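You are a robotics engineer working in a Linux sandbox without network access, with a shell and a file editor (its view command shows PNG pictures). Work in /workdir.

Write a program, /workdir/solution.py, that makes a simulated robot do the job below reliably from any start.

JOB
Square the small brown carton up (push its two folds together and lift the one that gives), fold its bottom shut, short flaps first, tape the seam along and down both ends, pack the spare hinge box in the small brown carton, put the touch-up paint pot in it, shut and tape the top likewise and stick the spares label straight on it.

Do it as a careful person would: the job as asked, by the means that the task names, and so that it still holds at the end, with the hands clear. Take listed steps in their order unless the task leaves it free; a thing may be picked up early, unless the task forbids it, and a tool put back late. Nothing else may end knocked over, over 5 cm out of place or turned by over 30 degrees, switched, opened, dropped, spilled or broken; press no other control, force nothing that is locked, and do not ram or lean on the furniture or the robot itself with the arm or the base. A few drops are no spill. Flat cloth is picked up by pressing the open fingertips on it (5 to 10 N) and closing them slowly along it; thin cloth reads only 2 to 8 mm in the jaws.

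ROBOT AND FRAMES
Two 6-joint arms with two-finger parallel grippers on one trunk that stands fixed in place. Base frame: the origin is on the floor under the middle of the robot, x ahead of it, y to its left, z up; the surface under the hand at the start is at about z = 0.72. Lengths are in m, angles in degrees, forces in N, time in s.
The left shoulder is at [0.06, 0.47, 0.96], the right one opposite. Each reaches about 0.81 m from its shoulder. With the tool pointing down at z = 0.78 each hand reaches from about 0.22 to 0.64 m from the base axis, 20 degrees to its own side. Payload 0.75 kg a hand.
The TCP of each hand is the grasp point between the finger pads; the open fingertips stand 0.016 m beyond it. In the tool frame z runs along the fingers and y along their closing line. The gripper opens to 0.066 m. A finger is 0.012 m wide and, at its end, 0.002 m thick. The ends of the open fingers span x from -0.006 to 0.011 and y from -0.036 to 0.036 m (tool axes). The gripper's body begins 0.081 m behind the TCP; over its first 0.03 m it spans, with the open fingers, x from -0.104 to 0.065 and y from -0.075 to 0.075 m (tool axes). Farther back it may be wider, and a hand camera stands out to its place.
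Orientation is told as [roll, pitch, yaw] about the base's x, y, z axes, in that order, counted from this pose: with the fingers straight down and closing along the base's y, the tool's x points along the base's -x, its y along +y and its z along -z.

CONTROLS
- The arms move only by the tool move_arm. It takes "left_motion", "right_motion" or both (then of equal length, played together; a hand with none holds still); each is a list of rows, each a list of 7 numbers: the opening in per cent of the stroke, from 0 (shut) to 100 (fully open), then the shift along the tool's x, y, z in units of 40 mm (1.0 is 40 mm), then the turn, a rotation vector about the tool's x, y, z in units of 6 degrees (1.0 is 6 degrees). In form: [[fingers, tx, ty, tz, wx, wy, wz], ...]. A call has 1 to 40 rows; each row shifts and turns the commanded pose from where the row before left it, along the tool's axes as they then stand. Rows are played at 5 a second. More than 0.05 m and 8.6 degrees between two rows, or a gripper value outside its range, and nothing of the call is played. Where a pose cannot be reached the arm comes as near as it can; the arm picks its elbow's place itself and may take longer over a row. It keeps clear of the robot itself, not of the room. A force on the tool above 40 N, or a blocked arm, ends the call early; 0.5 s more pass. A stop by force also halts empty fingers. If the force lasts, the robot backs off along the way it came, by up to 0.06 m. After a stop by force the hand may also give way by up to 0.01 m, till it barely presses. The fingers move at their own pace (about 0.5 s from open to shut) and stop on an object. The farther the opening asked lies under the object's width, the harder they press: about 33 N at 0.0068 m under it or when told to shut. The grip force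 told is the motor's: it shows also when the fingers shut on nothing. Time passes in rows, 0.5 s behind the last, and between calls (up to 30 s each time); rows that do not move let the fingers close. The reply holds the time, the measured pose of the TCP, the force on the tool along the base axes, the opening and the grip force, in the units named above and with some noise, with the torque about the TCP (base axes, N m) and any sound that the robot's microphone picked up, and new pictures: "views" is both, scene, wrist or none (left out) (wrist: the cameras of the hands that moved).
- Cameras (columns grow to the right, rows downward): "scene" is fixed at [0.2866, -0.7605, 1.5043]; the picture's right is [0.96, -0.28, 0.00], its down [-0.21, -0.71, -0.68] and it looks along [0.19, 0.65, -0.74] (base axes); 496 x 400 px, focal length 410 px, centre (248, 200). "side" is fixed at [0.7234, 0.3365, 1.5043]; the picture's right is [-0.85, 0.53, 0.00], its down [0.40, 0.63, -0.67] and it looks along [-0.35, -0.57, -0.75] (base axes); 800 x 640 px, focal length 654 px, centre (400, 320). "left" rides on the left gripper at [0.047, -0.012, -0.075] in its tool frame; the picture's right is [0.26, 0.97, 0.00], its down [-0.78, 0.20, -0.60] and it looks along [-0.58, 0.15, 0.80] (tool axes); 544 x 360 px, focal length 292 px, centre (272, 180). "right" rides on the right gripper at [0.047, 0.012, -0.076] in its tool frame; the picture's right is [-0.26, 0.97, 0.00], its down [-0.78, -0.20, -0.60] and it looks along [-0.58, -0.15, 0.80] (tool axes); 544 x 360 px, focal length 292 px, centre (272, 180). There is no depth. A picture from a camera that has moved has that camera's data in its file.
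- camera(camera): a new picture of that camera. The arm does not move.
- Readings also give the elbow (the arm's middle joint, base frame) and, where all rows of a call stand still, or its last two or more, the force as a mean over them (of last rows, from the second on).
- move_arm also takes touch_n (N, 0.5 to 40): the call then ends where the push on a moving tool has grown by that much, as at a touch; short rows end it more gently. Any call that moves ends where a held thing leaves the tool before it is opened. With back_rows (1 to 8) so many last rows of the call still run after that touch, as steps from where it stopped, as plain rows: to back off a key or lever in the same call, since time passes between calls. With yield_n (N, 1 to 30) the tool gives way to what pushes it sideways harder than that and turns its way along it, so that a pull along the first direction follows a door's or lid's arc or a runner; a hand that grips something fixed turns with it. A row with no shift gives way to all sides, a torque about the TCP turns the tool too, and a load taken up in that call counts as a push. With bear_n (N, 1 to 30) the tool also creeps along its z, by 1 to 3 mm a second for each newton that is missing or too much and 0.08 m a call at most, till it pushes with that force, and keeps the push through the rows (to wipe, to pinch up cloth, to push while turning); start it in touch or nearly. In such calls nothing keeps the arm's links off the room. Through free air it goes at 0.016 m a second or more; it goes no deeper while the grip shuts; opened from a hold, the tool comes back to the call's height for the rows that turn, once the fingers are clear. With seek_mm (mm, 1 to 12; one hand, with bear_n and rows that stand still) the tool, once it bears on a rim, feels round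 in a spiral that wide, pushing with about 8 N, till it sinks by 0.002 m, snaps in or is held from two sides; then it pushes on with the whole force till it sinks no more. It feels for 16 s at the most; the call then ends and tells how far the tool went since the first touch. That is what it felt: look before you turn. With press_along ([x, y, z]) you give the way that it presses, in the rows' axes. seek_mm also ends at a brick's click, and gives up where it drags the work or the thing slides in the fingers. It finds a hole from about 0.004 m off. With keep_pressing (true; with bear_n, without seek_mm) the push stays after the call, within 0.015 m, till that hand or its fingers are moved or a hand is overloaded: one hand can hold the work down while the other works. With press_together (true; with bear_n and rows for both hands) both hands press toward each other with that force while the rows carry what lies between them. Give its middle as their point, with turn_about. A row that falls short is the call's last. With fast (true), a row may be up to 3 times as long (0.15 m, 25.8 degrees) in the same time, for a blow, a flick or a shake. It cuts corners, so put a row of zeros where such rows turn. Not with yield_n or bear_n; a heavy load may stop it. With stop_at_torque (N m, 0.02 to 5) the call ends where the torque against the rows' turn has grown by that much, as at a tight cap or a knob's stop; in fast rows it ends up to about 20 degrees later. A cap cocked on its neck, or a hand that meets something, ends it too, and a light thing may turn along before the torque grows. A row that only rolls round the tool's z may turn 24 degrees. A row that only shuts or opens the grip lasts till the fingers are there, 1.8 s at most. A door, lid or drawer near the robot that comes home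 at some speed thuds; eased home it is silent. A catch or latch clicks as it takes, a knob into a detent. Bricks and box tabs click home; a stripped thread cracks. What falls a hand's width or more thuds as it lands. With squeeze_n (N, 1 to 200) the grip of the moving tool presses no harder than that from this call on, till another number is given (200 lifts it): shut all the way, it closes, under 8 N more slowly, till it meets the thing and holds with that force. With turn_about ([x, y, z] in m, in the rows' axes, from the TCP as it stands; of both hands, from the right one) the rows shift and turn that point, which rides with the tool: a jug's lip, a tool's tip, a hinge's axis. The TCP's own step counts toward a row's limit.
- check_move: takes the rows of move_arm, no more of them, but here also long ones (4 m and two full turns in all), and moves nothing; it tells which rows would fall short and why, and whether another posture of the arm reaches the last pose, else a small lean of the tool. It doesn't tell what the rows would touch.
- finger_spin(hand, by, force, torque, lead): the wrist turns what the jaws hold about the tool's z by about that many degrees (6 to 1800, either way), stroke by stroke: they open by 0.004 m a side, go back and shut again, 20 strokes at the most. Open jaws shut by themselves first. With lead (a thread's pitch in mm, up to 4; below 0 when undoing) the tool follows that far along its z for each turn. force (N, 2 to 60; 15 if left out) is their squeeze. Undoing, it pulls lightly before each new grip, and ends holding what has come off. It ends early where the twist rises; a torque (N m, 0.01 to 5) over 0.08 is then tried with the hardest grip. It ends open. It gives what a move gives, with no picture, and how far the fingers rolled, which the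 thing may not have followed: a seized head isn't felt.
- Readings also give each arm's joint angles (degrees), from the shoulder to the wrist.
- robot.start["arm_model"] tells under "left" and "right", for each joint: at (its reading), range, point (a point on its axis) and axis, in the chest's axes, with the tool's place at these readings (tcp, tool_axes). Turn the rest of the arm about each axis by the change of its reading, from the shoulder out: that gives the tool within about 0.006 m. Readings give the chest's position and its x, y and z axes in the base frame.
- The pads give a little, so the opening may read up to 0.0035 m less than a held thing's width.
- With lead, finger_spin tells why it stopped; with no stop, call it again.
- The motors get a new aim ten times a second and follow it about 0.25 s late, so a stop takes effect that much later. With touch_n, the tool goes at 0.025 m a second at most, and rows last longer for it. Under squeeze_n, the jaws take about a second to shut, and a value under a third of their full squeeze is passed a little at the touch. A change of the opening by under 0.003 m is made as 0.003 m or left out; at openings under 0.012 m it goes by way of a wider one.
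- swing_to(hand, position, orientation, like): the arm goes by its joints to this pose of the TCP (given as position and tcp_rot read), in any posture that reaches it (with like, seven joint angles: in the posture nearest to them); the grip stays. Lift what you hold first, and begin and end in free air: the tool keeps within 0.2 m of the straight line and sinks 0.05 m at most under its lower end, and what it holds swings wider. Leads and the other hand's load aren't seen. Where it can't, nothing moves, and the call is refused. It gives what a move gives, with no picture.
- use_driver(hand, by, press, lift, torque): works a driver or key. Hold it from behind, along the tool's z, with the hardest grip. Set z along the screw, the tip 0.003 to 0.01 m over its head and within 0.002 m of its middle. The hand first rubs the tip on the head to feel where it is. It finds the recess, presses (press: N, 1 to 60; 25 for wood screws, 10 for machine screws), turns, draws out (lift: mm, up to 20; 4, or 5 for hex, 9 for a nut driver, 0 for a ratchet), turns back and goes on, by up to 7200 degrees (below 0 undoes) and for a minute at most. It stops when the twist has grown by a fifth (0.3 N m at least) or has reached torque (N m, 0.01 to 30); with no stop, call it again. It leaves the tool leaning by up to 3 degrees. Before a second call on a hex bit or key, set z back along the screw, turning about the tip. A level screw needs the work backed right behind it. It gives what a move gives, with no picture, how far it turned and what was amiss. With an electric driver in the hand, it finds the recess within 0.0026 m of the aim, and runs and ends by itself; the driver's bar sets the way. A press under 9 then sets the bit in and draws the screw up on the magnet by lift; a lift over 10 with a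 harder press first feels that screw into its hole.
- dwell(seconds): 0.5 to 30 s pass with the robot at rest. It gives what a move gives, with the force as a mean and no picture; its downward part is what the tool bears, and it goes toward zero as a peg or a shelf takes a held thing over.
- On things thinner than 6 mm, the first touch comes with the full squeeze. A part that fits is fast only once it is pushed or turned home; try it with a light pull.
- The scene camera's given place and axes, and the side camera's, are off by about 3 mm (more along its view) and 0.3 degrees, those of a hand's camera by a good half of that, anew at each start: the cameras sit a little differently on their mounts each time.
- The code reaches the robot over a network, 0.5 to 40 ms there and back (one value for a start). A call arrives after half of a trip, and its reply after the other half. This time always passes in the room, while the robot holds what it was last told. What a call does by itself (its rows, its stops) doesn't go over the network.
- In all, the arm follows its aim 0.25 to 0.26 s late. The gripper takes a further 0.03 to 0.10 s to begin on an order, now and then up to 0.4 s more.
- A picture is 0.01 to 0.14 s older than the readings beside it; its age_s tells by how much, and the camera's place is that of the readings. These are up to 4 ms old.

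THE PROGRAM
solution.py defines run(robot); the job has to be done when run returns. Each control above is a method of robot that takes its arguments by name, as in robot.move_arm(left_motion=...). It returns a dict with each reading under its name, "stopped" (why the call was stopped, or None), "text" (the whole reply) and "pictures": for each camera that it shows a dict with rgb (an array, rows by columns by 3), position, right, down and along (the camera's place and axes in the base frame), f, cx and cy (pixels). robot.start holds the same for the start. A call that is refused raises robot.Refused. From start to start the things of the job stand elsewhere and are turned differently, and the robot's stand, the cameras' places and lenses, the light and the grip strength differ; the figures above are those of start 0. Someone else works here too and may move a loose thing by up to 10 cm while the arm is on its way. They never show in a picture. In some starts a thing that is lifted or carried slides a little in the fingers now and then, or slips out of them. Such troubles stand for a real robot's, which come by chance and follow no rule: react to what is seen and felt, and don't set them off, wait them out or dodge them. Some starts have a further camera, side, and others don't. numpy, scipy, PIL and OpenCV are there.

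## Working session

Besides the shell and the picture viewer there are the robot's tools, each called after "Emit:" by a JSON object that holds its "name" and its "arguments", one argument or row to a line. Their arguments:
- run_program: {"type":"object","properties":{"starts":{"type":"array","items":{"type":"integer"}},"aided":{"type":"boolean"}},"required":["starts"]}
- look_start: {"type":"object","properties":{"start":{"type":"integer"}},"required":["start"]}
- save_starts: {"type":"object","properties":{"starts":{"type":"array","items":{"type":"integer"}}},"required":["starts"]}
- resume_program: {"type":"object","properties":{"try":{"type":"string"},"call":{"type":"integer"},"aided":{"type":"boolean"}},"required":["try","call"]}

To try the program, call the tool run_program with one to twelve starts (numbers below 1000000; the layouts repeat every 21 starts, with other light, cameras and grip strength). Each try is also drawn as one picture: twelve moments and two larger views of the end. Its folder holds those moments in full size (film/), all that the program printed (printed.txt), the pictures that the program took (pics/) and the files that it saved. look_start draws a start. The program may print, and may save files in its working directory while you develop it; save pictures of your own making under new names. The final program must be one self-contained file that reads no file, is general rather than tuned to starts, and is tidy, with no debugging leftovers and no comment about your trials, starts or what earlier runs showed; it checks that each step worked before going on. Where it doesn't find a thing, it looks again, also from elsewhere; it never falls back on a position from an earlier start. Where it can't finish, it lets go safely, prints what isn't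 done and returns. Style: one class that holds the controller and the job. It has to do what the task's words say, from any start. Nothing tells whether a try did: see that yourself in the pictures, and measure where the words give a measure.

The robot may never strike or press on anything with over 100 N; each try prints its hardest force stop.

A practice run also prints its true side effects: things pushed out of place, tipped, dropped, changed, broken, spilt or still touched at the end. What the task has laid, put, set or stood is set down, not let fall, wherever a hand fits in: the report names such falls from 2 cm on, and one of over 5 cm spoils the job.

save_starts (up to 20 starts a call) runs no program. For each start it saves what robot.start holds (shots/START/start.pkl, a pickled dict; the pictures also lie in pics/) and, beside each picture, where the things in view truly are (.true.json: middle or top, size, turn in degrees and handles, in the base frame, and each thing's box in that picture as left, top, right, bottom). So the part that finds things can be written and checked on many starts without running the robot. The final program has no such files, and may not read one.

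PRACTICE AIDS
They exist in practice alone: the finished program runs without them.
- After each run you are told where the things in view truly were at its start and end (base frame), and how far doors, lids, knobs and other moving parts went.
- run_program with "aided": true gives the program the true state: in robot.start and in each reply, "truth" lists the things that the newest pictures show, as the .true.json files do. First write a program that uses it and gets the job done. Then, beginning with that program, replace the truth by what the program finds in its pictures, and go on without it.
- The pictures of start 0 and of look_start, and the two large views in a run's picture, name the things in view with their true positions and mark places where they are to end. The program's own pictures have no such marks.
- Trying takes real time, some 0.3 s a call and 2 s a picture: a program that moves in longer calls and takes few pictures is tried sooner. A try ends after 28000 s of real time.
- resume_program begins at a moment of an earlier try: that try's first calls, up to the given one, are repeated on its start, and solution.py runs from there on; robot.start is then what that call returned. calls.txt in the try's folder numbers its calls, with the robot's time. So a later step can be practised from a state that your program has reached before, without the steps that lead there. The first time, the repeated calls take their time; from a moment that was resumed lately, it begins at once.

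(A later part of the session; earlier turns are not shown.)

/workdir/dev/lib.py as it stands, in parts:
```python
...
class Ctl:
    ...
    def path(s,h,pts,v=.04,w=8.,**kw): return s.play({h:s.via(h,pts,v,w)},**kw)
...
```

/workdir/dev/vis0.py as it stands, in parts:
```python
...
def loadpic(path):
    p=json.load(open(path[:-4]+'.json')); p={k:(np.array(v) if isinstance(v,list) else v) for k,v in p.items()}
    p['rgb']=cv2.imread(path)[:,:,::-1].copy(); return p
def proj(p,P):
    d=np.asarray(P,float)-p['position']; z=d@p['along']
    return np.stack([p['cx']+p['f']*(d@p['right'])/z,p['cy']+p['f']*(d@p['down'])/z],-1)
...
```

```bash
cd /workdir && for f in mk.py dry.py dev/dev.py dev/gun.py dev/car.py dev/fold.py dev/lf.py dev/tape.py dev/e23.py dev/e25.py dev/e26.py; do echo "#### $f"; cat $f; done
```

```text
#### mk.py
#!/usr/bin/env python3
"""mk.py exp1.py [exp2.py ...] [@try:call]  -> solution.py (dev build)"""
import sys,glob,pickle,base64
src=''.join(open(f).read() for f in sorted(glob.glob('/workdir/src/[a-y]_*.py')))
state=None; files=[]
for a in sys.argv[1:]:
    if a[0]=='@':
        t,n=a[1:].split(':'); d=glob.glob(f'/workdir/runs/{t}*')[0]
        state=base64.b64encode(pickle.load(open(d+'/states.pkl','rb'))[int(n)]).decode(); print(d)
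    else: files.append(a)
out=src+f'\nSTATE={state!r}\n'+open('/workdir/dev/dev.py').read()+''.join(open(f).read() for f in files)
compile(out,'solution.py','exec'); open('/workdir/solution.py','w').write(out)
#### dry.py
#!/usr/bin/env python3
"""dry.py [start] : run solution.py against a kinematic stand-in (no physics) to catch reach errors"""
import sys,pickle,base64,os,numpy as np,importlib.util,glob,json
from scipy.spatial.transform import Rotation
sp=importlib.util.spec_from_file_location('sol','/workdir/solution.py'); S=importlib.util.module_from_spec(sp); sp.loader.exec_module(S)
os.chdir('/workdir/tmp')
class R:
    class Refused(Exception): pass
    def __init__(s):
        i=int(sys.argv[1]) if len(sys.argv)>1 else 10
        st=pickle.load(open(f'/workdir/shots/{i}/start.pkl','rb')); s.pics=st['pictures']; s.g={}
        s.q={h:np.delete(np.array(st[h+'_joint angles']),2) for h in S.HANDS}
        T={}
        if getattr(S,'STATE',None):
            d=pickle.loads(base64.b64decode(S.STATE)); s.q={h:d['goal'][h].copy() for h in S.HANDS}; s.cmd=dict(d['command'])
        else:
            s.cmd={h:S.fk(h,s.q[h]) for h in S.HANDS}
            for f in glob.glob(f'/workdir/shots/{i}/pics/*.true.json'):
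                for t in json.load(open(f))['things']: T[t['name']]=t
        s.T=list(T.values()); s.t=0; s.start=s.reply(); s.start['pictures']=s.pics
    def reply(s):
        r=dict(stopped=None,text='time_s: 0',truth=s.T,pictures={},time_s=s.t)
        for h in S.HANDS:
            p,Rm=S.fk(h,s.q[h]); r[h+'_position']=list(p); r[h+'_tcp_rot']=list(Rotation.from_matrix(Rm@S.DOWN).as_euler('xyz',degrees=True))
            r[h+'_joint angles']=list(np.insert(s.q[h],2,0)); r[h+'_opening']=s.g.get(h,.02); r[h+'_wrist_force']=[0,0,0]; r[h+'_torque']=[0,0,0]
        return r
    def move_arm(s,**k):
        for h in S.HANDS:
            for row in k.get(h+'_motion') or []:
                p,Rm=s.cmd[h]; s.cmd[h]=p,Rm=p+Rm@np.array(row[1:4])*.04,Rm@S.rotvec(np.radians(np.array(row[4:])*6))
                c=S.ik_all(h,p,Rm)
                if c: s.q[h]=min(c,key=lambda q:np.abs(q-s.q[h]).sum())+S.SAG[h]
        s.t+=.5+.2*max(len(k.get(h+'_motion') or []) for h in S.HANDS)
        return s.reply()
    def swing_to(s,hand,position,orientation,like):
        s.q[hand]=np.delete(np.array(like),2); s.cmd[hand]=S.fk(hand,s.q[hand]); s.t+=2; print('swing_to',hand,s.q[hand].round()); return s.reply()
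    def camera(s,camera): r=s.reply(); r['pictures']={camera:s.pics[camera]}; return r
    def dwell(s,seconds): return s.reply()
if hasattr(S,'Dev'):
    S.Dev.cal=lambda s:s.survey()
    if os.environ.get('V') is None: S.Dev.rep=S.Dev.state=lambda *a,**k:None
S.run(R())
#### dev/dev.py

import pickle, base64, traceback, copy
np.set_printoptions(precision=3,suppress=True,linewidth=200)
class Dev(Job):
    def __init__(s,robot):
        s.T={}; s.n=0; s.states={}; s.log=[]
        Job.__init__(s,robot)
        if STATE: s.__dict__.update(pickle.loads(base64.b64decode(STATE)))
        s.truth(robot.start)
    def truth(s,r):
        for t in r.get('truth') or []: s.T[t['name'].replace('small brown carton','C')]=t
    def snap(s): s.states[s.n]=pickle.dumps({k:v for k,v in s.__dict__.items() if k not in('robot','reply','states','views','log')})
    def call(s,control,**kw):
        r=Job.call(s,control,**kw); s.n+=1; s.truth(r)
        if r['stopped']: print(f'#{s.n} STOP',r['stopped'][:90])
        for l in r['text'].split('\n'):
            if l.split(':')[0] not in KNOWN and not l.startswith(('left_','right_','stopped')) and 'joints allow' not in l: print(f'#{s.n} TEXT',l[:200])
        if control=='move_arm' and not r['stopped']: s.log.append({h:(s.command[h],s.joints(h),s.force(h),r[h+'_torque'],s.way[h]) for h in HANDS})
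        s.snap(); return r
    def play(s,*a,**k):
        ok=Job.play(s,*a,**k); s.snap(); return ok
    def rep(s,h,tag=''):
        p,R=s.pose(h); pc,Rc=s.aim(h)
        print(f"#{s.n} {tag} {h[0]} p{p} e{((p-pc)*1000).round(0)} F{s.force(h).round()} q{s.joints(h).round(0)} o{s.opening(h)}")
    def state(s,tag=''):
        T=s.T; g=lambda k:(lambda v:'-' if v is None else str(round(v)))(T.get(k,{}).get('now'))
        c=T.get('C',{})
        print(f"#{s.n} {tag} C{c.get('centre')} yaw {c.get('yaw')} tilt {c.get('tilt')} wall {g('C left wall')} botLRFB",*[g(f'C {a} bottom flap') for a in('left','right','front','back')],'top',*[g(f'C {a} top flap') for a in('left','right','front','back')])
    def pic(s,*names):
        for n in names: s.call('camera',camera=n)
    def cal(s):
        s.views=s.survey(); n=s.calibrate(s.views); print('cal',n,*[s.error[h][6:].round(1) for h in HANDS]); s.snap()
KNOWN={'stops so far','time_s','chest position','chest axes','taken'}
def run(robot):
    c=Dev(robot)
    try: experiment(c)
    except Exception as e: print('ERROR',[f'{f.name}:{f.lineno}' for f in traceback.extract_tb(e.__traceback__)[1:]],repr(e))
    pickle.dump(c.states,open('states.pkl','wb')); pickle.dump(c.log,open('log.pkl','wb'))
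#### dev/gun.py
ROLLER=vec(.141,-.05,0); GRASP=vec(-.055,-.018,-.002); GAM=10
GT=frame([sind(GAM),0,-cosd(GAM)],y=[0,-1,0])
def gunR(travel,beta):
    t=unit(travel); u=-t*cosd(beta)-Z*sind(beta); v=-t*sind(beta)+Z*cosd(beta)
    return np.column_stack([u,v,np.cross(u,v)])
def gun_tool(roller,Rg): return roller+Rg@(GRASP-ROLLER),Rg@GT
def gstate(c,tag=''):
    g=c.T['red tape gun']; ce=vec(*g['centre']); hd=vec(*g['handles'][0])
    p,R=c.pose('right'); Rg=R@GT.T; o=p-Rg@GRASP
    print(f"#{c.n} {tag} gun ce{(Rg.T@(ce-o)*1000).round()} he{(Rg.T@(hd-o-Rg@vec(-.094,-.017,0))*1000).round()} roller{o+Rg@ROLLER} low {g['foot_top_z'][0]} F{c.force('right').round()} T{c.reply['right_torque']}")
def pick_gun(c):
    g=c.T['red tape gun']; o=vec(*g['centre']); Rg=rot(Z,g['yaw'])
    p=o+Rg@GRASP; R=Rg@GT
    c.travel(right=[(p+vec(0,0,.10),R),(p,R),(p+vec(0,0,.15),R)],grip={'right':80}); c.move(.6,right=(p,R)); c.settle('right'); c.rep('right')
    c.fingers(right=SHUT); gstate(c)
    c.shift('right',Z*.15,.6); c.rep('right'); gstate(c)
def gun_true(c,h='right'):
    """gun pose in tool frame from truth"""
    if type(c.robot).__name__=='R': c.ginh=(-GT.T@GRASP,GT.T); return
    g=c.T['red tape gun']; ce=vec(*g['centre']); hd=vec(*g['handles'][0])
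    p,R=c.pose(h); v=-R[:,1]
    u=unit(ce-hd-v*.017); v=unit(v-u*(u@v)); Rg=np.column_stack([u,v,np.cross(u,v)])
    c.ginh=(R.T@(ce-p),R.T@Rg); return ce,Rg
def gtool(c,roller,Rg):
    o,G=c.ginh; R=Rg@G.T
    return roller-Rg@ROLLER-R@o,R
def groller(c,h='right'):
    p,R=c.pose(h); o,G=c.ginh
    return p+R@(o+G@ROLLER)
def lookat(hand,eye,target,up=Z):
    """tool pose that puts the hand camera at eye looking at target"""
    cp,cR=CAMERA_MOUNT[hand]
    Rc=frame(target-eye,y=-up); R=Rc@cR.T
    return eye-R@cp,R
def spy(c,hand,eye,target,low=.80):
    """joints that put the hand camera at eye looking at target, any roll, wrist high"""
    best=None
    for a in range(0,360,15):
        z=unit(target-eye); up=rot(z,a)@(Z if abs(z[2])<.95 else X)
        p,R=lookat(hand,eye,target,up)
        try: q=c.posture(hand,[(p,R)])
        except RuntimeError: continue
        pts=[p+R@vec(*v) for v in((0,.036,.016),(0,-.036,.016),(-.104,0,-.081),(.065,0,-.081),(0,.075,-.081),(0,-.075,-.081),(0,0,-.2))]
        if min(v[2] for v in pts)<low: continue
        s=-R[2,2]+min(joint_margin(q),20)/40
        if best is None or s>best[0]: best=s,q
    if best is None: raise RuntimeError('no spy pose')
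    return best[1]
#### dev/car.py
def cframe(c):
    C=c.T['C']; o=vec(*C['centre']); o[2]=.72
    Rc=rot(Z,C['yaw']+90); return o,Rc
def tip(p,R,y=0,x=0): return p-R@vec(x,y,TIP),R
def square(c,last=92):
    o,Rc=cframe(c); P=lambda x,y,z:o+Rc@vec(x,y,z)
    RL=lambda t:Rc@frame([0,-sind(t),-cosd(t)],x=[0,-1,0])
    RR=lambda t:Rc@frame([0,sind(t),-cosd(t)],x=[-1,0,0])   # y axis = +y/up: outer finger is -y
    L=lambda y,z,t:tip(P(0,y,z),RL(t),x=.006)
    Rt=lambda y,z,t:tip(P(0,y,z),RR(t),y=-.034)
    c.swing(left=L(.15,.12,8),right=Rt(-.31,.12,30),grip={'left':SHUT,'right':OPEN})
    c.move(left=L(.14,.015,8),right=Rt(-.305,.015,30)); c.settle('left','right')
    c.move(.3,left=L(.135,.002,8),right=Rt(-.30,.002,30)); c.rep('left'); c.rep('right')
    c.move(.2,left=L(.121,.002,8),right=Rt(-.278,.002,30)); c.rep('left'); c.rep('right'); c.state()
    def both(a):
        r=np.interp(a,[0,30,60,90],[.158,.15,.135,.125]); s=np.interp(a,[50,90],[0,.07]); tl=np.interp(a,[50,90],[8,22]); tr=np.interp(a,[20,90],[30,45])
        return L(.121-s*cosd(a)+.002*(s>0),.002+s*sind(a),tl),Rt(-.12-r*cosd(a)-.002*sind(a),.002+r*sind(a),tr)
    for a0,a1 in((0,15),(15,30),(30,60),(60,last)):
        w=[both(a) for a in np.linspace(a0,a1,5)[1:]]
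        c.move(.5,left=[x[0] for x in w],right=[x[1] for x in w]); c.rep('left'); c.rep('right'); c.state(a1)
    c.pic('side')
def brief(c,tag):
    T=c.T; C=T['C']; e=lambda h:((c.pose(h)[0]-c.aim(h)[0])*1000).round()
    print(f"#{c.n} {tag} C{C['centre']} yaw{C['yaw']} tilt{C['tilt']} wall {T['C left wall']['now']} L{e('left')}{c.force('left').round()} R{e('right')}{c.force('right').round()}")
def cpose(c):
    """true middle of the tube and axes: ex (toward left wall), ey (front->back), ez (bottom->top)"""
    g=lambda k:vec(*c.T['C '+k]['centre'])
    l,r=g('left wall'),g('right wall'); m=(l+r)/2
    ex=unit(l-r); ez=-vec(*c.T['C back wall']['axis']); ez=unit(ez-ex*(ez@ex)); ey=unit(g('back wall')-m); ey=unit(ey-ex*(ey@ex)-ez*(ey@ez))
    return m,ex,ey,ez
def pinch_poses(m,a,hw,l,lam,xs=(1,1)):
    out={}
    for h,s,f in zip(HANDS,(1,-1),xs):
        R=frame(-s*a*cosd(lam)+l*sind(lam),x=l*f); out[h]=tip(m+s*a*hw,R,x=.005*f)
    return out
def carried(P,m,m2,Rot): return {h:(m2+Rot@(p-m),Rot@R) for h,(p,R) in P.items()}
def hold(c,P,a,F): c.move(left=P['left'],right=P['right'],press={h:P[h][1].T@(-s*a*F) for h,s in zip(HANDS,(1,-1))},rest=3)
def rel(c,tag):
    m,ex,ey,ez=cpose(c); out=[]; nx=np.cross(ey,ez)
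    for h,n in zip(HANDS,('left','right')):
        p,R=c.pose(h); w=vec(*c.T[f'C {n} wall']['centre']); t=p+R[:,2]*TIP-w
        out.append((np.array([t@nx,t@ey,t@ez,R[:,1]@nx*.066])*1000).round())
    print(f'#{c.n}',tag,*out,'wall',c.T['C left wall']['now'],'tilt',c.T['C']['tilt'],*[((c.pose(h)[0]-c.aim(h)[0])*1000).round() for h in HANDS],*[c.force(h).round() for h in HANDS])
def standing(c):
    g=lambda k:vec(*c.T['C '+k]['centre'])
    l,r=g('left wall'),g('right wall'); m=(l+r)/2; a=unit((r-l)*vec(1,1,0))
    return m,a
#### dev/fold.py
def flap_pose(o,out,half,rim,ang,r,tau):
    """fingers spread along the hinge, on the outer face of the flap whose outward direction is out; camera outward"""
    R=frame(-Z*cosd(tau)-out*sind(tau),x=out)
    p=o+Z*(rim+r*cosd(ang))+out*(half-r*sind(ang))+(out*cosd(ang)+Z*sind(ang))*.0035
    return tip(p,R,x=-.005*np.clip((90-ang-tau)/10,-1,1))
#### dev/lf.py
def up(P,d): return {h:(p+Z*d,R) for h,(p,R) in P.items()}
def backed(P,d): return {h:(p-R[:,2]*d,R) for h,(p,R) in P.items()}
def errs(c): print('    ',*[((c.pose(h)[0]-c.aim(h)[0])*1000).round() for h in HANDS],*[c.force(h).round() for h in HANDS])
def stand(c):
    if type(c.robot).__name__=='R' and 'planned' in c.__dict__: return c.planned
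    m,a=standing(c); a=a if a[0]-a[1]>0 else -a
    return vec(m[0],m[1],.72),a,np.cross(Z,a)
def yaw_long(c,end,psi,rim=.187):
    o,a,b=stand(c)
    G={'left':(o+b*.0865-a*.02+Z*(rim+.067),frame(-Z*cosd(35)+a*sind(35),x=-a)),'right':(o-b*.0865+a*.0+Z*(rim+.067),frame(-Z*cosd(15)-a*sind(15),x=-a))}
    turn=psi-heading(a)
    W=[carried(G,o,o+(end-o)*f+Z*.008,rot(Z,turn*f)) for f in np.linspace(0,1,7)]+[carried(G,o,end,rot(Z,turn))]
    U=backed(G,.07)
    c.swing(**{h:[U[h],G[h]]+[w[h] for w in W] for h in HANDS},grip={'left':OPEN,'right':OPEN})
    c.move(.6,**G); c.settle(*HANDS); c.fingers(SHUT,SHUT); c.state('grip')
    c.move(.5,**{h:[w[h] for w in W] for h in HANDS}); c.fingers(OPEN,OPEN); c.state('turned')
    c.move(.6,**backed(W[-1],.07)); c.planned=(end,rot(Z,psi)@X,rot(Z,psi)@Y)
def long_flaps(c,rim=.187):
    o,a,b=stand(c); print(o,a)
    def Lg(ang):
        out={}; r=np.interp(ang,[0,90],[.068,.055]); tau=42
        for h,s,along in(('left',1,-.01),('right',-1,-.01)):
            out[h]=flap_pose(o+a*along,b*s,.085,rim,ang,r,tau)
        return out
    c.swing(**{h:[up(Lg(-20),.04)[h],Lg(-20)[h],Lg(90)[h]] for h in HANDS},grip={'left':40,'right':40})
    c.move(.6,**Lg(-20)); c.settle(*HANDS)
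    c.move(.5,**{h:[Lg(t)[h] for t in(0,15,30,45,60,75,90,96)] for h in HANDS}); c.state('folded'); errs(c)
    return Lg
def hold_pose(o,a,b,rim,along=-.07,tilt=40,turn=45):
    w=rot(Z,-turn)@-a
    return tip(o+a*along+Z*(rim+.002),frame(-Z*cosd(tilt)-w*sind(tilt),x=w),x=.005)
def long_flaps2(c,rim=.187):
    o,a,b=stand(c); print(o,a)
    def Lg(s,ang): return flap_pose(o-a*.01*0+a*.02,b*s,.085,rim,ang,np.interp(ang,[0,90],[.066,.05]),42)
    R=Lg(1,0)[1]; back=tip(o+a*.02+b*.089+Z*(rim-.018),R,x=-.005)
    off=lambda P,d:(P[0]+d,P[1])
    c.blocks['carton']=block(o+Z*.137,(.245,.175,.275),heading(a)); c.travel(left=[off(back,b*.04+Z*.04),back,Lg(1,90)],right=[off(Lg(-1,-20),Z*.02-b*.02),Lg(-1,-20),Lg(-1,90)],grip={'left':OPEN,'right':OPEN})
    c.move(.7,left=[off(back,b*.02),back],right=Lg(-1,-20))
    P=Lg(-1,90)
    c.move(.6,right=[Lg(-1,t) for t in(0,20,40,60,75,90)]); c.move(right=P,press={'right':P[1].T@(-Z*6)},rest=2); c.state('right folded'); errs(c)
    c.move(.6,left=[off(back,b*.015),Lg(1,-15)]+[Lg(1,t) for t in(0,20,40,60,75,90,97)]); c.state('left folded'); errs(c)
    return Lg
def long_flaps3(c,rim=.187):
    o,a,b=stand(c); print(o,a)
    def Lg(s,ang): return flap_pose(o+a*.03,b*s,.085,rim,ang,np.interp(ang,[0,90],[.066,.05]),42)
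    off=lambda P,d:(P[0]+d,P[1])
    c.blocks['carton']=block(o+Z*.137,(.245,.175,.275),heading(a))
    def fold(h,s):
        c.fingers(**{h:OPEN}); c.move(.7,**{h:backed({h:c.aim(h)},.06)[h]})
        c.travel(**{h:[off(Lg(s,-20),Z*.02+b*s*.02),Lg(s,-20),Lg(s,90)]})
        P=Lg(s,90); c.move(.6,**{h:[Lg(s,t) for t in(-20,0,20,40,60,75,90)]}); c.move(**{h:P},press={h:P[1].T@(-Z*5)},rest=2); c.state(h+' folded'); errs(c)
    fold('right',-1); fold('left',1)
    return Lg
#### dev/tape.py
def gun_setup(c):
    o,G=c.ginh; c.load['right']=(5.4,o+G@vec(.01,0,0)); c.point['right']=o+G@ROLLER
    c.carried['right']=np.array([(*(o+G@vec(*p)),r) for p,r in(((.036,.009,0),.06),((.141,-.05,0),.03),((.1,-.03,0),.03),((-.13,-.018,0),.025),((-.06,-.018,0),.025))])
def gun_go(c,path,F,speed=.4,tag='',rest=0):
    """path: [(roller, beta)], F: force on the carton in base axes"""
    W=[gtool(c,p,gunR(c.t,b)) for p,b in path]
    c.move(speed,right=W,press={'right':W[-1][1].T@F},rest=rest)
    g=c.T['red tape gun']; p,R=c.pose('right'); o,G=c.ginh
    print(f"#{c.n} {tag} roller err",((groller(c)-path[-1][0])*1000).round(),'slip',((R.T@(vec(*g['centre'])-p)-o)*1000).round(),'F',c.force('right').round(),c.force('left').round(),'C',c.T['C']['centre'],c.T['C']['yaw'],c.T['C']['tilt'],c.T['C front bottom flap']['now'],c.T['C back bottom flap']['now'])
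#### dev/e23.py
def experiment(c):
    Lg=long_flaps3(c)
    c.move(.7,left=[Lg(1,70),Lg(1,40),(Lg(1,30)[0]+Z*.04+Y*.02,Lg(1,30)[1])],press={'left':np.zeros(3)}); c.state('left off')
    o,a,b=stand(c); H=hold_pose(o,a,b,.187)
    c.blocks['carton']=block(o+Z*.125,(.245,.175,.25),heading(a)); c.travel(left=[(H[0]+Z*.09+b*.03,H[1]),H],grip={'left':OPEN}); c.move(.5,left=[(H[0]+Z*.04+b*.01,H[1]),H],press={'left':H[1].T@(-Z*4)},rest=2); c.state('held'); errs(c)
    c.move(right=(Lg(-1,80)[0]+Z*.08-Y*.08,Lg(-1,80)[1]),press={'right':np.zeros(3)}); c.state('right off'); c.pic('side')
    c.travel(right=vec(0,-8,112,0,78,-5)); pick_gun(c); gun_true(c); print(c.ginh)
#### dev/e25.py
def experiment(c):
    o,a,b=stand(c); c.t=-a; gun_true(c); gun_setup(c); top=.9085; r=.012
    c.blocks['carton']=block(o+Z*.095,(.245,.175,.19),heading(a))
    P=lambda s,z:o*vec(1,1,0)+a*s+Z*z; far=.1218
    c.travel(right=[gtool(c,P(far+.06,top+.03),gunR(-a,62)),gtool(c,P(far+.03,top-.05),gunR(-a,85)),gtool(c,P(0,top+r),gunR(-a,50)),gtool(c,P(-far-r,top-.05),gunR(-a,35))],speed=.8)
    gun_go(c,[(P(far+.035,top-.05),85)],0*Z,.5,'pre'); c.settle('right'); c.pic('side'); gun_true(c); gun_setup(c)
    gun_go(c,[(P(far+r,top-.05),85)],-a*4,.3,'wall',rest=4); c.pic('side')
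    gun_go(c,[(P(far+r,top-.005),80)],-a*4,.3,'up'); c.pic('side')
    gun_go(c,[(P(far+r*.7,top+r*.7),75),(P(far,top+r),68),(P(far-.03,top+r),60)],-Z*5,.3,'over'); c.pic('side')
    gun_go(c,[(P(far-.08,top+r),55)],-Z*5,.3,'top'); c.pic('side')
#### dev/e26.py
def experiment(c):
    o,a,b=stand(c); c.t=-a; gun_true(c); gun_setup(c); top=.9085; r=.012
    P=lambda s,z:o*vec(1,1,0)+a*s+Z*z; far=.1218
    gun_go(c,[(P(far+.025,top-.045),99)],0*Z,.3,'pre')
    gun_go(c,[(P(far+r,top-.045),99)],-a*7,.3,'wall',rest=6)
    gun_go(c,[(P(far+r,top-.025),99)],-a*7,.2,'up')
    gun_go(c,[(P(far+r,top+.0),96)],-a*7,.2,'up')
    gun_go(c,[(P(far+r*.7,top+r*.7),85),(P(far,top+r),72),(P(far-.03,top+r),60)],-Z*5-a*4,.3,'over'); c.pic('side')
    gun_go(c,[(P(far-.10,top+r),55)],-Z*5-a*4,.3,'top')
    c.move(.5,left=(c.aim('left')[0]+Z*.03+b*.03,c.aim('left')[1]),press={'left':np.zeros(3)})
    R=frame(-Z*cosd(45)-b*sind(45),x=b); H=tip(o+a*.03+b*.06+Z*(top-.72),R,x=.005)
    c.move(.6,left=[(H[0]+Z*.03+b*.02,H[1]),H],press={'left':np.zeros(3)}); c.move(left=H,press={'left':R.T@(-Z*6)},rest=3)
    gun_go(c,[(P(-far+.02,top+r),45)],-Z*5-a*4,.3,'top')
    gun_go(c,[(P(-far-.022,top+r*.5),42)],-a*4,.2,'beyond')
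    gun_go(c,[(P(-far-.022,top-.015),40)],-a*1-Z*4,.2,'drop')
    gun_go(c,[(P(-far-r,top-.015),40)],a*4-Z*4,.2,'in',rest=3)
    gun_go(c,[(P(-far-r,top-.05),40)],a*4-Z*4,.2,'down'); c.pic('scene')
    for be in(55,68,80):
        gun_go(c,[(P(-far-r-.002*(be>60)*(be-60)/5,top-.05),be)],a*4-Z*4,.4,f'tilt{be}')
    gun_go(c,[(P(-far-.04,top-.05),70)],a*0,.4,'away'); gun_go(c,[(P(-far-.06,top+.08),60)],a*0,.5,'away')
    c.move(left=(H[0]+Z*.1+b*.06,H[1]),press={'left':np.zeros(3)}); c.travel(right=vec(15,-5,110,*c.goal['right'][3:]))
    c.travel(left=spy(c,'left',P(-.25,1.0)+b*.1,P(-far,top-.03),.88)); c.pic('left')
```

```bash
cd /workdir && for f in dev/e9.py dev/sq.py dev/e17.py dev/e18.py dev/e21.py dev/vis0.py; do echo "#### $f"; cat $f; done; cat shots/10/pics/*scene.true.json | head -c 3000; ls runs/046_start10 runs/046_start10/pics | head -60
```

```text
#### dev/e9.py
def experiment(c):
    o,Rc=cframe(c); P=lambda x,y,z:o+Rc@vec(x,y,z)
    RL=lambda t:Rc@frame([0,-sind(t),-cosd(t)],x=[-1,0,0])
    RR=lambda t:Rc@frame([0,sind(t),-cosd(t)],x=[-1,0,0])
    L=lambda y,z,t=35:tip(P(-.01,y,z),RL(t))
    Rt=lambda y,z,t=12,f=0:tip(P(-.01,y,z),RR(t),y=f)
    c.swing(left=L(.15,.12,15),right=Rt(-.31,.12),grip={'left':SHUT,'right':SHUT})
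    c.move(left=L(.14,.015,15),right=Rt(-.31,.015)); c.settle('left','right')
    c.move(.3,left=L(.135,.007,15),right=Rt(-.305,.005))
    c.move(.2,left=L(.117,.007,15),right=Rt(-.283,.005)); brief(c,'touch')
    o=o+vec(-.05,-.03,0); Rc=np.eye(3)
    c.move(.4,left=L(.117,.007,15),right=Rt(-.283,.005)); brief(c,'moved')
    c.move(.4,left=L(.135,.012),right=Rt(-.295,.005)); o,Rc=cframe(c)
    c.move(.3,left=L(.125,.008)); c.settle('left'); c.move(.2,left=L(.125,-.001)); brief(c,'planted')
    c.move(.3,right=[Rt(-.272,.005),Rt(-.272,.03)]); brief(c,'lift')
    for d in(.008,.016,.024,.032,.04):
        c.move(.2,right=Rt(-.272+d,.03+d/2)); brief(c,d)
        if c.T['C left wall']['now']>6: break
    else: return
    def V(a,r,t,f=0): return Rt(-.12-r*cosd(a)-.002*sind(a),r*sind(a),t,f)
    o=cframe(c)[0]; c.move(.4,right=[V(a,.158,12) for a in(30,45,60,70)]); brief(c,70)
    c.move(.4,right=[V(a,.16,12) for a in(60,45,30,15)]+[Rt(-.31,.03)]); brief(c,'back')
    c.move(.6,right=[Rt(-.345,.06,12),Rt(-.32,.02,30,-.034)],grip={'right':OPEN}); brief(c,'open')
    for a,r,t,tl,s in((15,.16,30,35,0),(30,.15,30,35,0),(60,.14,30,35,0),(80,.13,45,40,0),(90,.125,45,42,0)):
        c.move(.4,left=L(.122,.006,tl),right=V(a,r,t,-.034)); brief(c,a)
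    c.pic('side')
    top=lambda a,dz:tip(P(0,-.12-.17*cosd(a)+.033/sind(a/2)-.002,.17*sind(a)+.004+dz),RR((180-a)/2-(a-90)*.12),y=.034)
    c.move(.3,right=top(90,-.008)); brief(c,'press')
    c.shift('left',vec(0,.04,.06)); c.swing(left=(vec(.3,.3,1.05),DOWN)); brief(c,'left away')
    if c.T['C left wall']['now']<70: return
    for far in(120,135,150):
        c.move(.4,right=[top(a,-.006) for a in np.linspace(90,far,5)[1:]]); brief(c,far)
        for a in np.arange(far-15,89,-15):
            c.move(.4,right=top(a,-.002)); brief(c,f'  back {a}')
            if c.T['C left wall']['now']>a+12: break
        if c.T['C left wall']['now']>102: break
    c.pic('side')
#### dev/sq.py
def tall(c):
    o,Rc=cframe(c)
    P=lambda x,y,z:o+Rc@vec(x,y,z)
    L=lambda y,z,t=40:tip(P(-.02,y,z),Rc@rot(Z,20)@frame([0,-sind(t),-cosd(t)],x=[-1,0,0]),y=.002)
    Rt=lambda y,z,t=8:tip(P(-.01,y,z),Rc@frame([0,sind(t),-cosd(t)],x=[0,-1,0]),x=-.005)
    LF,RF=.123,-.292
    def push(F,a=0): return {'left':L(0,0)[1].T@Rc@vec(0,-F*cosd(a),-F*sind(a))}
    c.swing(left=[L(LF+.012,.12),L(LF,0),L(-.04,.24,45)],right=Rt(RF-.012,.12),grip={'left':SHUT,'right':OPEN})
    c.move(left=L(LF+.01,.015),right=Rt(RF-.012,.015)); c.settle(*HANDS)
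    c.move(.2,left=L(LF+.01,-.002),right=Rt(RF-.01,.006)); brief(c,'planted')
    o=o+Rc@vec(0,.01,0)
    c.move(.2,right=Rt(RF,.006),press={'right':vec(-4,0,0)},rest=2); brief(c,'push')
    c.move(.2,left=L(LF,-.001),right=Rt(RF,.006),press=dict(push(7),right=vec(-7,0,0)),rest=2); c.move(.15,left=L(LF,.025),rest=1); brief(c,'lift')
    for F in(10,13,16,19,22):
        c.play({'left':[c.goal['left']],'right':[c.goal['right']]},press=dict(push(F,3),right=Rt(0,0)[1].T@Rc@vec(0,F,0)),rest=3); brief(c,F)
        if c.T['C left wall']['now']>4: break
    else: return False
    c.pic('side')
    def arc(a,s=0):
        t=np.interp(a,[10,40,90,135],[40,45,48,52]); r=np.interp(a,[10,40,90],[.24,.228,.215])
        return L(-.12+s+r*cosd(a)+.0035*sind(a),r*sind(a)-.0035*cosd(a)+.003,t)
    c.move(.3,left=[arc(a) for a in(12,18)],press=dict(push(3,15),right=vec(-3,0,0)),rest=1); brief(c,18)
    c.move(.4,left=[arc(a) for a in(28,40)],press={h:np.zeros(3) for h in HANDS}); brief(c,40)
    c.move(.3,right=Rt(RF,.012,10)); brief(c,'unplant')
    s=.14
    c.move(.4,left=[arc(40+50*k/4,s*k/4) for k in(1,2,3,4)],right=[Rt(RF+s*k/4,.012+.005*k,10+9*k) for k in(1,2,3,4)]); brief(c,90); c.pic('side')
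    c.move(.8,right=[Rt(RF+s-.04,.05,45),Rt(RF+s-.2,.2,20)])
    for a in(105,120,135):
        c.move(.4,left=[arc(a-7,s),arc(a,s)]); brief(c,a)
    c.pic('side')
    for a in(120,105,90):
        c.move(.4,left=[arc(a+7,s),arc(a,s)]); brief(c,a)
    c.move(.6,left=arc(80,s)); c.shift('left',vec(0,.03,.05)); brief(c,'free')
    return True
#### dev/e17.py
def experiment(c):
    m,ex,ey,ez=cpose(c)
    g=m+ey*.012
    P=pinch_poses(g,ex,.1235,ez,8,(-1,-1)); A=pinch_poses(g,ex,.15,ez,8,(-1,-1))
    up=lambda P,d:{h:(p+Z*d,R) for h,(p,R) in P.items()}
    yaw=heading(ex)-90
    W=[up(P,.05)]+[carried(P,m,m+vec(-.04,-.04,.11),rot(Z,-yaw*min(1,a/30))@rot(ex,a)) for a in(15,30,40,44,48,55,65,90)]
    c.swing(**{h:[up(A,.12)[h],A[h],P[h]]+[w[h] for w in W] for h in HANDS},grip={'left':OPEN,'right':OPEN})
    c.move(**A); c.settle(*HANDS); c.move(.3,**P)
    hold(c,P,ex,8); rel(c,'held')
    for w in W:
        c.move(.4,**w); rel(c,'roll')
        if abs(c.T['C left wall']['now']-89)>20: break
#### dev/e18.py
def experiment(c):
    m,ex,ey,ez=cpose(c); P={h:c.aim(h) for h in HANDS}
    E=carried(P,m,vec(.35,-.05,.856),np.eye(3))
    c.move(.4,**E); c.move(.3,**{h:(p+Y*s*.03,R) for s,(h,(p,R)) in zip((1,-1),E.items())},press={h:np.zeros(3) for h in HANDS}); c.state('down')
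    c.move(**{h:(p+vec(0,s*.08,.2),R) for s,(h,(p,R)) in zip((1,-1),E.items())})
    m,a=standing(c); o=vec(m[0],m[1],.72); b=np.cross(Z,a)
    G={'left':(o-a*.1215+b*.0+Z*.25,frame(-Z*cosd(10)-b*sind(10),x=-b)),'right':(o+a*.1215-b*.02+Z*.25,frame(-Z*cosd(30)+b*sind(30),x=-b))}
    turn=-heading(a); end=vec(.39,-.05,.72)
    W=[carried(G,o,o+(end-o)*f+Z*.008,rot(Z,turn*f)) for f in np.linspace(0,1,7)]+[carried(G,o,end,rot(Z,turn))]
    back=lambda P,d:{h:(p-R[:,2]*d,R) for h,(p,R) in P.items()}
    U={h:(p+Z*.05,rot(b,-20*(h=='left'))@R) for h,(p,R) in G.items()}
    c.swing(**{h:[U[h],G[h]]+[w[h] for w in W] for h in HANDS},grip={'left':OPEN,'right':OPEN})
    c.move(.6,**G); c.settle(*HANDS); c.fingers(SHUT,SHUT); c.state('grip'); c.pic('side')
    c.move(.5,**{h:[w[h] for w in W] for h in HANDS}); c.state('turned'); c.fingers(OPEN,OPEN); c.state('open')
    c.move(.6,**back(W[-1],.06)); c.swing(left=(vec(.3,.25,1.05),DOWN))
    m,a=standing(c); print(m,a); o=vec(m[0],m[1],.72); b=np.cross(Z,a)
    def F(s,ang,r=.05):
        R=frame(-Z*cosd(10)+b*sind(10),x=-b)
        return tip(o+Z*(.183+r*cosd(ang))+s*a*(.12-r*sind(ang))+(s*a*cosd(ang)+Z*sind(ang))*.005,R)
    c.swing(right=[(F(-1,-20)[0]+Z*.06,F(-1,0)[1]),F(-1,-20),F(-1,130)],grip={'right':SHUT})
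    c.move(.6,right=F(-1,-20,.06))
    for t in(45,90,110,130,145):
        c.move(.5,right=[F(-1,t-20),F(-1,t-10),F(-1,t)]); c.state(t)
        if t>=90:
            c.move(.5,right=[F(-1,t-20),F(-1,t-45),F(-1,t-70)]); c.state('  released')
    c.pic('side')
#### dev/e21.py
def experiment(c):
    m,a=standing(c); o=vec(m[0],m[1],.72); b=np.cross(Z,a); print(m,a)
    def S(d,s0):
        out={}
        for h,s in zip(HANDS,(-1,1)):
            R=frame(-Z*cosd(12)-b*sind(12),x=b)
            out[h]=tip(o+Z*(.183-d)+a*s*(.12-s0)-b*.010,R)
        return out
    c.swing(**{h:[S(-.11,.022)[h],S(.05,.022)[h]] for h in HANDS},grip={'left':OPEN,'right':OPEN})
    c.move(.6,**S(-.07,.022)); c.settle(*HANDS)
    for d in(0,.02,.04,.05):
        c.move(.4,**S(d,.022)); c.state(d);print('    ',*[((c.pose(h)[0]-c.aim(h)[0])*1000).round() for h in HANDS],*[c.force(h).round() for h in HANDS])
    c.pic('side')
    for g,s0 in((70,.018),(45,.012),(20,.006)):
        c.move(.3,**S(.05,s0),grip={h:g for h in HANDS},squeeze_n=4,rest=3); c.state(g); print([c.opening(h) for h in HANDS])
    c.fingers(OPEN,OPEN,squeeze_n=200); c.move(.6,**S(-.1,.01)); c.state('out'); c.call('dwell',seconds=10); c.state('later'); c.pic('side')
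#### dev/vis0.py
import json,pickle,glob,numpy as np,cv2
def truth(i):
    T={}
    for f in glob.glob(f'/workdir/shots/{i}/pics/*.true.json'):
        for t in json.load(open(f))['things']: T[t['name'].replace('small brown carton','C')]=t
    return T
def start(i): return pickle.load(open(f'/workdir/shots/{i}/start.pkl','rb'))
def loadpic(path):
    p=json.load(open(path[:-4]+'.json')); p={k:(np.array(v) if isinstance(v,list) else v) for k,v in p.items()}
    p['rgb']=cv2.imread(path)[:,:,::-1].copy(); return p
def proj(p,P):
    d=np.asarray(P,float)-p['position']; z=d@p['along']
    return np.stack([p['cx']+p['f']*(d@p['right'])/z,p['cy']+p['f']*(d@p['down'])/z],-1)
def ray(p,u,v): 
    d=p['along']+p['right']*(u-p['cx'])/p['f']+p['down']*(v-p['cy'])/p['f']; return d/np.linalg.norm(d)
def hit(p,u,v,z):
    d=ray(p,u,v); return p['position']+d*(z-p['position'][2])/d[2]
def rect(p,o,ex,ey,xr,yr,res):
    xs=np.arange(xr[0],xr[1],res); ys=np.arange(yr[1],yr[0],-res)
    G=np.asarray(o)+xs[None,:,None]*np.asarray(ex)+ys[:,None,None]*np.asarray(ey)
    uv=proj(p,G).astype(np.float32)-0.5
    return cv2.remap(p['rgb'],uv[...,0],uv[...,1],cv2.INTER_CUBIC)
{"time_s": 0.0, "things": [{"name": "small brown carton", "centre": [0.42, -0.015, 0.722], "size": [0.24, 0.101, 0.004], "yaw": -85.0, "tilt": 0, "foot_top_z": [0.72, 0.723], "box": [202, 277, 271, 357]}, {"name": "spare hinge box", "centre": [0.453, -0.429, 0.741], "size": [0.085, 0.052, 0.042], "yaw": -104.0, "tilt": 0, "foot_top_z": [0.72, 0.762], "box": [257, 151, 289, 176]}, {"name": "small brown carton inside", "top": [0.375, -0.019, 0.808], "size": [0.228, 0.158], "yaw": -85.0}, {"name": "touch-up paint pot", "centre": [0.56, -0.414, 0.748], "size": [0.051, 0.051, 0.056], "yaw": -125.0, "tilt": 0, "foot_top_z": [0.72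, 0.776], "box": [221, 137, 242, 166]}, {"name": "spares label", "centre": [0.587, 0.168, 0.795], "size": [0.076, 0.114, 0.0], "yaw": -119.0, "tilt": 0, "foot_top_z": [0.794, 0.796], "box": [80, 304, 156, 377]}, {"name": "small brown carton back wall", "centre": [0.436, -0.184, 0.732], "moves": "turns", "axis": [-1.0, -0.09, 0.0], "pivot": [0.447, -0.303, 0.73], "now": 178.0, "shut_open": [90.0, 0.0], "box": [222, 190, 285, 277]}, {"name": "small brown carton back top flap", "centre": [0.529, -0.175, 0.732], "handles": [[0.564, -0.172, 0.732]], "moves": "turns", "axis": [-0.09, 1.0, 0.0], "pivot": [0.486, -0.179, 0.732], "now": 0.0, "shut_open": [90.0, 0.0], "box": [183, 187, 243, 269]}, {"name": "small brown carton back bottom flap", "centre": [0.342, -0.192, 0.732], "handles": [[0.311, -0.235, 0.732]], "moves": "turns", "axis": [0.09, -1.0, 0.0], "pivot": [0.385, -0.188, 0.732], "now": 0.0, "shut_open": [90.0, 0.0], "box": [271, 196, 318, 282]}, {"name": "small brown carton left bottom flap", "centre": [0.327, 0.012, 0.729], "handles": [[0.295, -0.018, 0.73]], "moves": "turns", "axis": [0.09, -0.99, 0.03], "pivot": [0.37, 0.016, 0.729], "now": 0.0, "shut_open": [90.0, 0.0], "box": [256, 278, 311, 361]}, {"name": "small brown carton front bottom flap", "centre": [0.326, -0.023, 0.722], "handles": [[0.288, 0.012, 0.722]], "moves": "turns", "axis": [-0.09, 1.0, 0.0], "pivot": [0.369, -0.019, 0.722], "now": 0.0, "shut_open": [90.0, 0.0], "box": [258, 276, 312, 362]}, {"name": "small brown carton left wall", "centre": [0.416, 0.02, 0.729], "moves": "turns", "axis": [-1.0, -0.09, 0.0], "pivot": [0.424, -0.064, 0.73], "now": 2.0, "shut_open": [90.0, 0.0], "box": [205, 270, 269, 355]}, {"name": "red tape gun", "centre": [0.434, -0.557, 0.749], "size": [0.307, 0.125, 0.058], "yaw":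 -1.0, "tilt": 0, "foot_top_z": [0.72, 0.778], "handles": [[0.341, -0.572, 0.749]], "box": [242, 99, 305, 136]}, {"name": "small brown carton left top flap", "centre": [0.506, 0.029, 0.729], "handles": [[0.541, 0.032, 0.729]], "moves": "turns", "axis": [-0.09, 0.99, -0.03], "pivot": [0.463, 0.025, 0.729], "now": 0.0, "shut_open": [90.0, 0.0], "box": [161, 265, 224, 345]}, {"name": "carton leaflet", "centre": [0.799, -0.185, 0.853], "size": [0.42, 0.193, 0.265], "yaw": -92.0, "tilt": 0, "foot_top_z": [0.72, 0.985], "box": [0, 57, 181, 282]}, {"name": "small bruns/046_start10:
calls.txt
film
film.png
log.pkl
pics
printed.txt
solution.py
states.pkl

runs/046_start10/pics:
214_side.json
214_side.png
224_side.json
224_side.png
231_side.json
231_side.png
```

View /workdir/start0/pics/000_side.png

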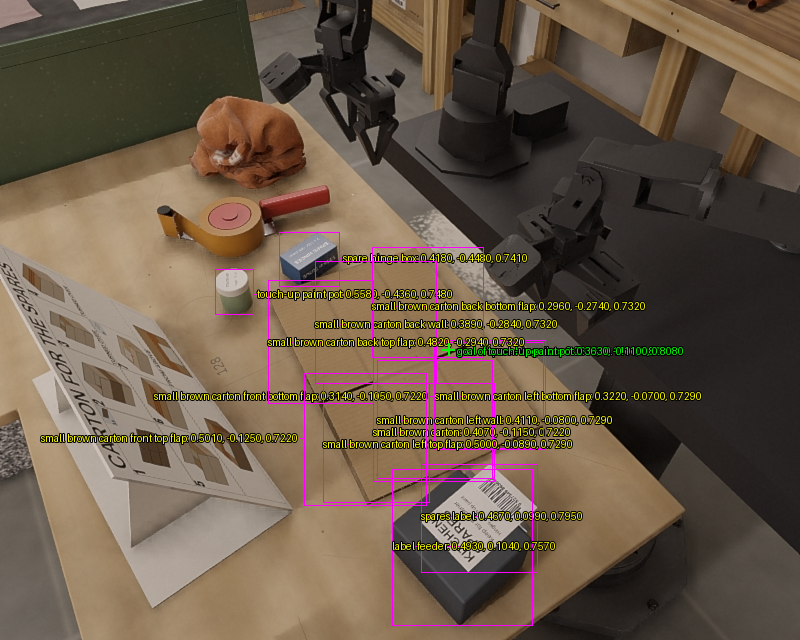

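```bash
cd /workdir && cat runs/046_start10/printed.txt | cut -c1-220; cat runs/045_start10/printed.txt | cut -c1-220; ls runs/045_start10/pics runs/047_start10/pics; ls tmp | head -80
```

```text
#162 pre roller err [ 2. -2. -6.] slip [1. 1. 0.] F [-1.  0. -9.] [-2.  4. 16.] C [0.381, -0.151, 0.856] 2.0 90 90.4 90.5
#163 wall roller err [-11.  13.  -8.] slip [ 0. -3. -0.] F [21.  8. -6.] [-1.  3. 17.] C [0.381, -0.151, 0.856] 2.0 90 90.4 90.5
#164 up roller err [-11.  15.  -9.] slip [ 0. -4. -0.] F [  6.   0. -10.] [-3.  3. 16.] C [0.38, -0.151, 0.856] 2.0 90 90.4 90.5
#165 up roller err [-11.  12.  -9.] slip [-0. -3. -1.] F [  7.   1. -10.] [-1.  4. 16.] C [0.38, -0.151, 0.856] 2.0 90 90.4 90.5
#166 TEXT heard: rip
#166 over roller err [ 8.  1. -0.] slip [ 1. -0.  1.] F [8. 4. 1.] [-1.  2. 16.] C [0.38, -0.151, 0.856] 2.0 90 90.4 90.5
#168 TEXT heard: rip, rip
#168 top roller err [ 19. -11.   0.] slip [ 3. -0.  2.] F [13.  4.  1.] [-2.  2. 14.] C [0.38, -0.151, 0.856] 2.0 90 90.5 90.5
#169 left off C[0.371, -0.139, 0.856] yaw 1.0 tilt 90 wall 91 botLRFB 98 95 90 90 top 0 1 8 2
#170 TEXT heard: rip
     [ 2. -4.  3.] [-1.  2. -2.] [-4.  5. 14.] [ 4.  4. -1.]
#172 TEXT heard: rip, rip
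#172 top roller err [4. 3. 1.] slip [3. 1. 1.] F [6. 7. 1.] [-4.  3. 15.] C [0.371, -0.142, 0.856] 1.0 90 90.4 90.5
#173 TEXT heard: rip, rip
#173 top roller err [3. 2. 1.] slip [3. 0. 1.] F [ 4.  8. -1.] [-3.  2. 15.] C [0.371, -0.142, 0.856] 1.0 90 90.4 90.5
#174 corner roller err [20.  4. 16.] slip [4. 1. 2.] F [0. 1. 4.] [-2.  2. 16.] C [0.371, -0.142, 0.856] 1.0 90 90.4 90.5
#175 TEXT heard: rip
#175 down roller err [26. 14. 39.] slip [-1. -6. -1.] F [-1.  2.  8.] [-3.  1. 14.] C [0.371, -0.141, 0.856] 1.0 90 90.4 90.6
#177 TEXT heard: rip
#177 tilt55 roller err [37. 12. 43.] slip [-2. -7. -1.] F [-4. -1.  2.] [-3.  2. 15.] C [0.371, -0.141, 0.856] 1.0 90 90.4 90.6
#178 TEXT heard: rip
#178 tilt70 roller err [49. 12. 40.] slip [ -5. -10.  -1.] F [-7. -3. 11.] [-2.  1. 14.] C [0.371, -0.141, 0.856] 1.0 90 90.4 90.6
#179 TEXT heard: rip
#179 tilt80 roller err [53. 15. 43.] slip [ -7. -12.  -2.] F [-9. -6. 16.] [-1.  2. 15.] C [0.371, -0.141, 0.856] 1.0 90 90.4 90.6
#180 TEXT heard: rip, rip
#180 away roller err [22. 14. 28.] slip [ -8. -13.  -2.] F [4. 5. 7.] [-3.  2. 16.] C [0.371, -0.141, 0.856] 1.0 90 90.4 90.6
#181 TEXT heard: snap
#181 away roller err [1. 6. 5.] slip [ 3.  4. -1.] F [-3.  3. -6.] [-1.  2. 15.] C [0.371, -0.141, 0.856] 1.0 90 90.4 90.6
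#159 pre roller err [-2.  1. 15.] slip [-1. -3.  7.] F [-14.  -6.  -6.] [-2.  4. 17.] C [0.381, -0.151, 0.856] 2.0 90 90.4 90.5
#164 wall roller err [-2.  4. -8.] slip [-2. -3.  7.] F [20.  7. -7.] [-1.  3. 16.] C [0.381, -0.151, 0.856] 2.0 90 90.4 90.5
#166 up roller err [-1.  4. -7.] slip [-1. -2.  7.] F [16.  5. -5.] [-1.  4. 16.] C [0.381, -0.151, 0.856] 2.0 90 90.4 90.5
#168 TEXT heard: rip
#168 over roller err [ 2.  3. -2.] slip [-1. -3.  7.] F [9. 5. 1.] [-1.  4. 16.] C [0.381, -0.151, 0.856] 2.0 90 90.4 90.6
#170 top roller err [ 4. -1. -2.] slip [-0. -3.  7.] F [8. 5. 0.] [-2.  3. 15.] C [0.38, -0.151, 0.856] 2.0 90 90.4 90.6
runs/045_start10/pics:
208_side.json
208_side.png
210_side.json
210_side.png
212_side.json
212_side.png
214_side.json
214_side.png
216_side.json
216_side.png

runs/047_start10/pics:
215_side.json
215_side.png
228_scene.json
228_scene.png
237_left.json
237_left.png
cal1.py
design.py
fit.py
fit2.py
fit3.py
fitk.py
g.py
g1.py
k.py
log.pkl
m.png
m1.png
m2.png
m3.png
mast.py
prof.png
q.py
states.pkl
t.py
v.py
views_008_start10.pkl
views_008_start16.pkl
```

```bash
cd /workdir && cat tools_montage.py && python3 -c "
import cv2,numpy as np,sys
sys.path.insert(0,'dev')
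from vis0 import *
ims=[]
for n in ['045_start10/pics/208','045_start10/pics/210','045_start10/pics/212','045_start10/pics/214','045_start10/pics/216','046_start10/pics/224']:
    p=loadpic('runs/'+n+'_side.png'); u,v=proj(p,[.50,-.10,.90]).astype(int)
    im=p['rgb'][max(v-90,0):v+90,max(u-110,0):u+110,::-1]; ims.append(cv2.resize(im,(550,450),interpolation=cv2.INTER_CUBIC))
cv2.imwrite('tmp/m.png',np.vstack([np.hstack(ims[:3]),np.hstack(ims[3:])]))
"
```

```text
import sys, cv2, numpy as np
def montage(paths, out, cols=4, w=None, labels=None):
    ims=[cv2.imread(p) if isinstance(p,str) else p for p in paths]
    if w is None: w=ims[0].shape[1]
    h=int(ims[0].shape[0]*w/ims[0].shape[1])
    rows=(len(ims)+cols-1)//cols
    M=np.zeros((rows*h,cols*w,3),np.uint8)
    for i,im in enumerate(ims):
        if im is None: continue
        s=min(w/im.shape[1],h/im.shape[0])
        r=cv2.resize(im,(int(im.shape[1]*s),int(im.shape[0]*s)),interpolation=cv2.INTER_AREA if s<1 else cv2.INTER_CUBIC)
        lab=labels[i] if labels else (paths[i][-28:] if isinstance(paths[i],str) else str(i))
        cv2.putText(r,lab,(4,14),cv2.FONT_HERSHEY_SIMPLEX,0.45,(0,255,255),1)
        y,x=(i//cols)*h,(i%cols)*w
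        M[y:y+r.shape[0],x:x+r.shape[1]]=r
    cv2.imwrite(out,M)
if __name__=='__main__':
    montage(sys.argv[4:],sys.argv[1],int(sys.argv[2]),int(sys.argv[3]))
```

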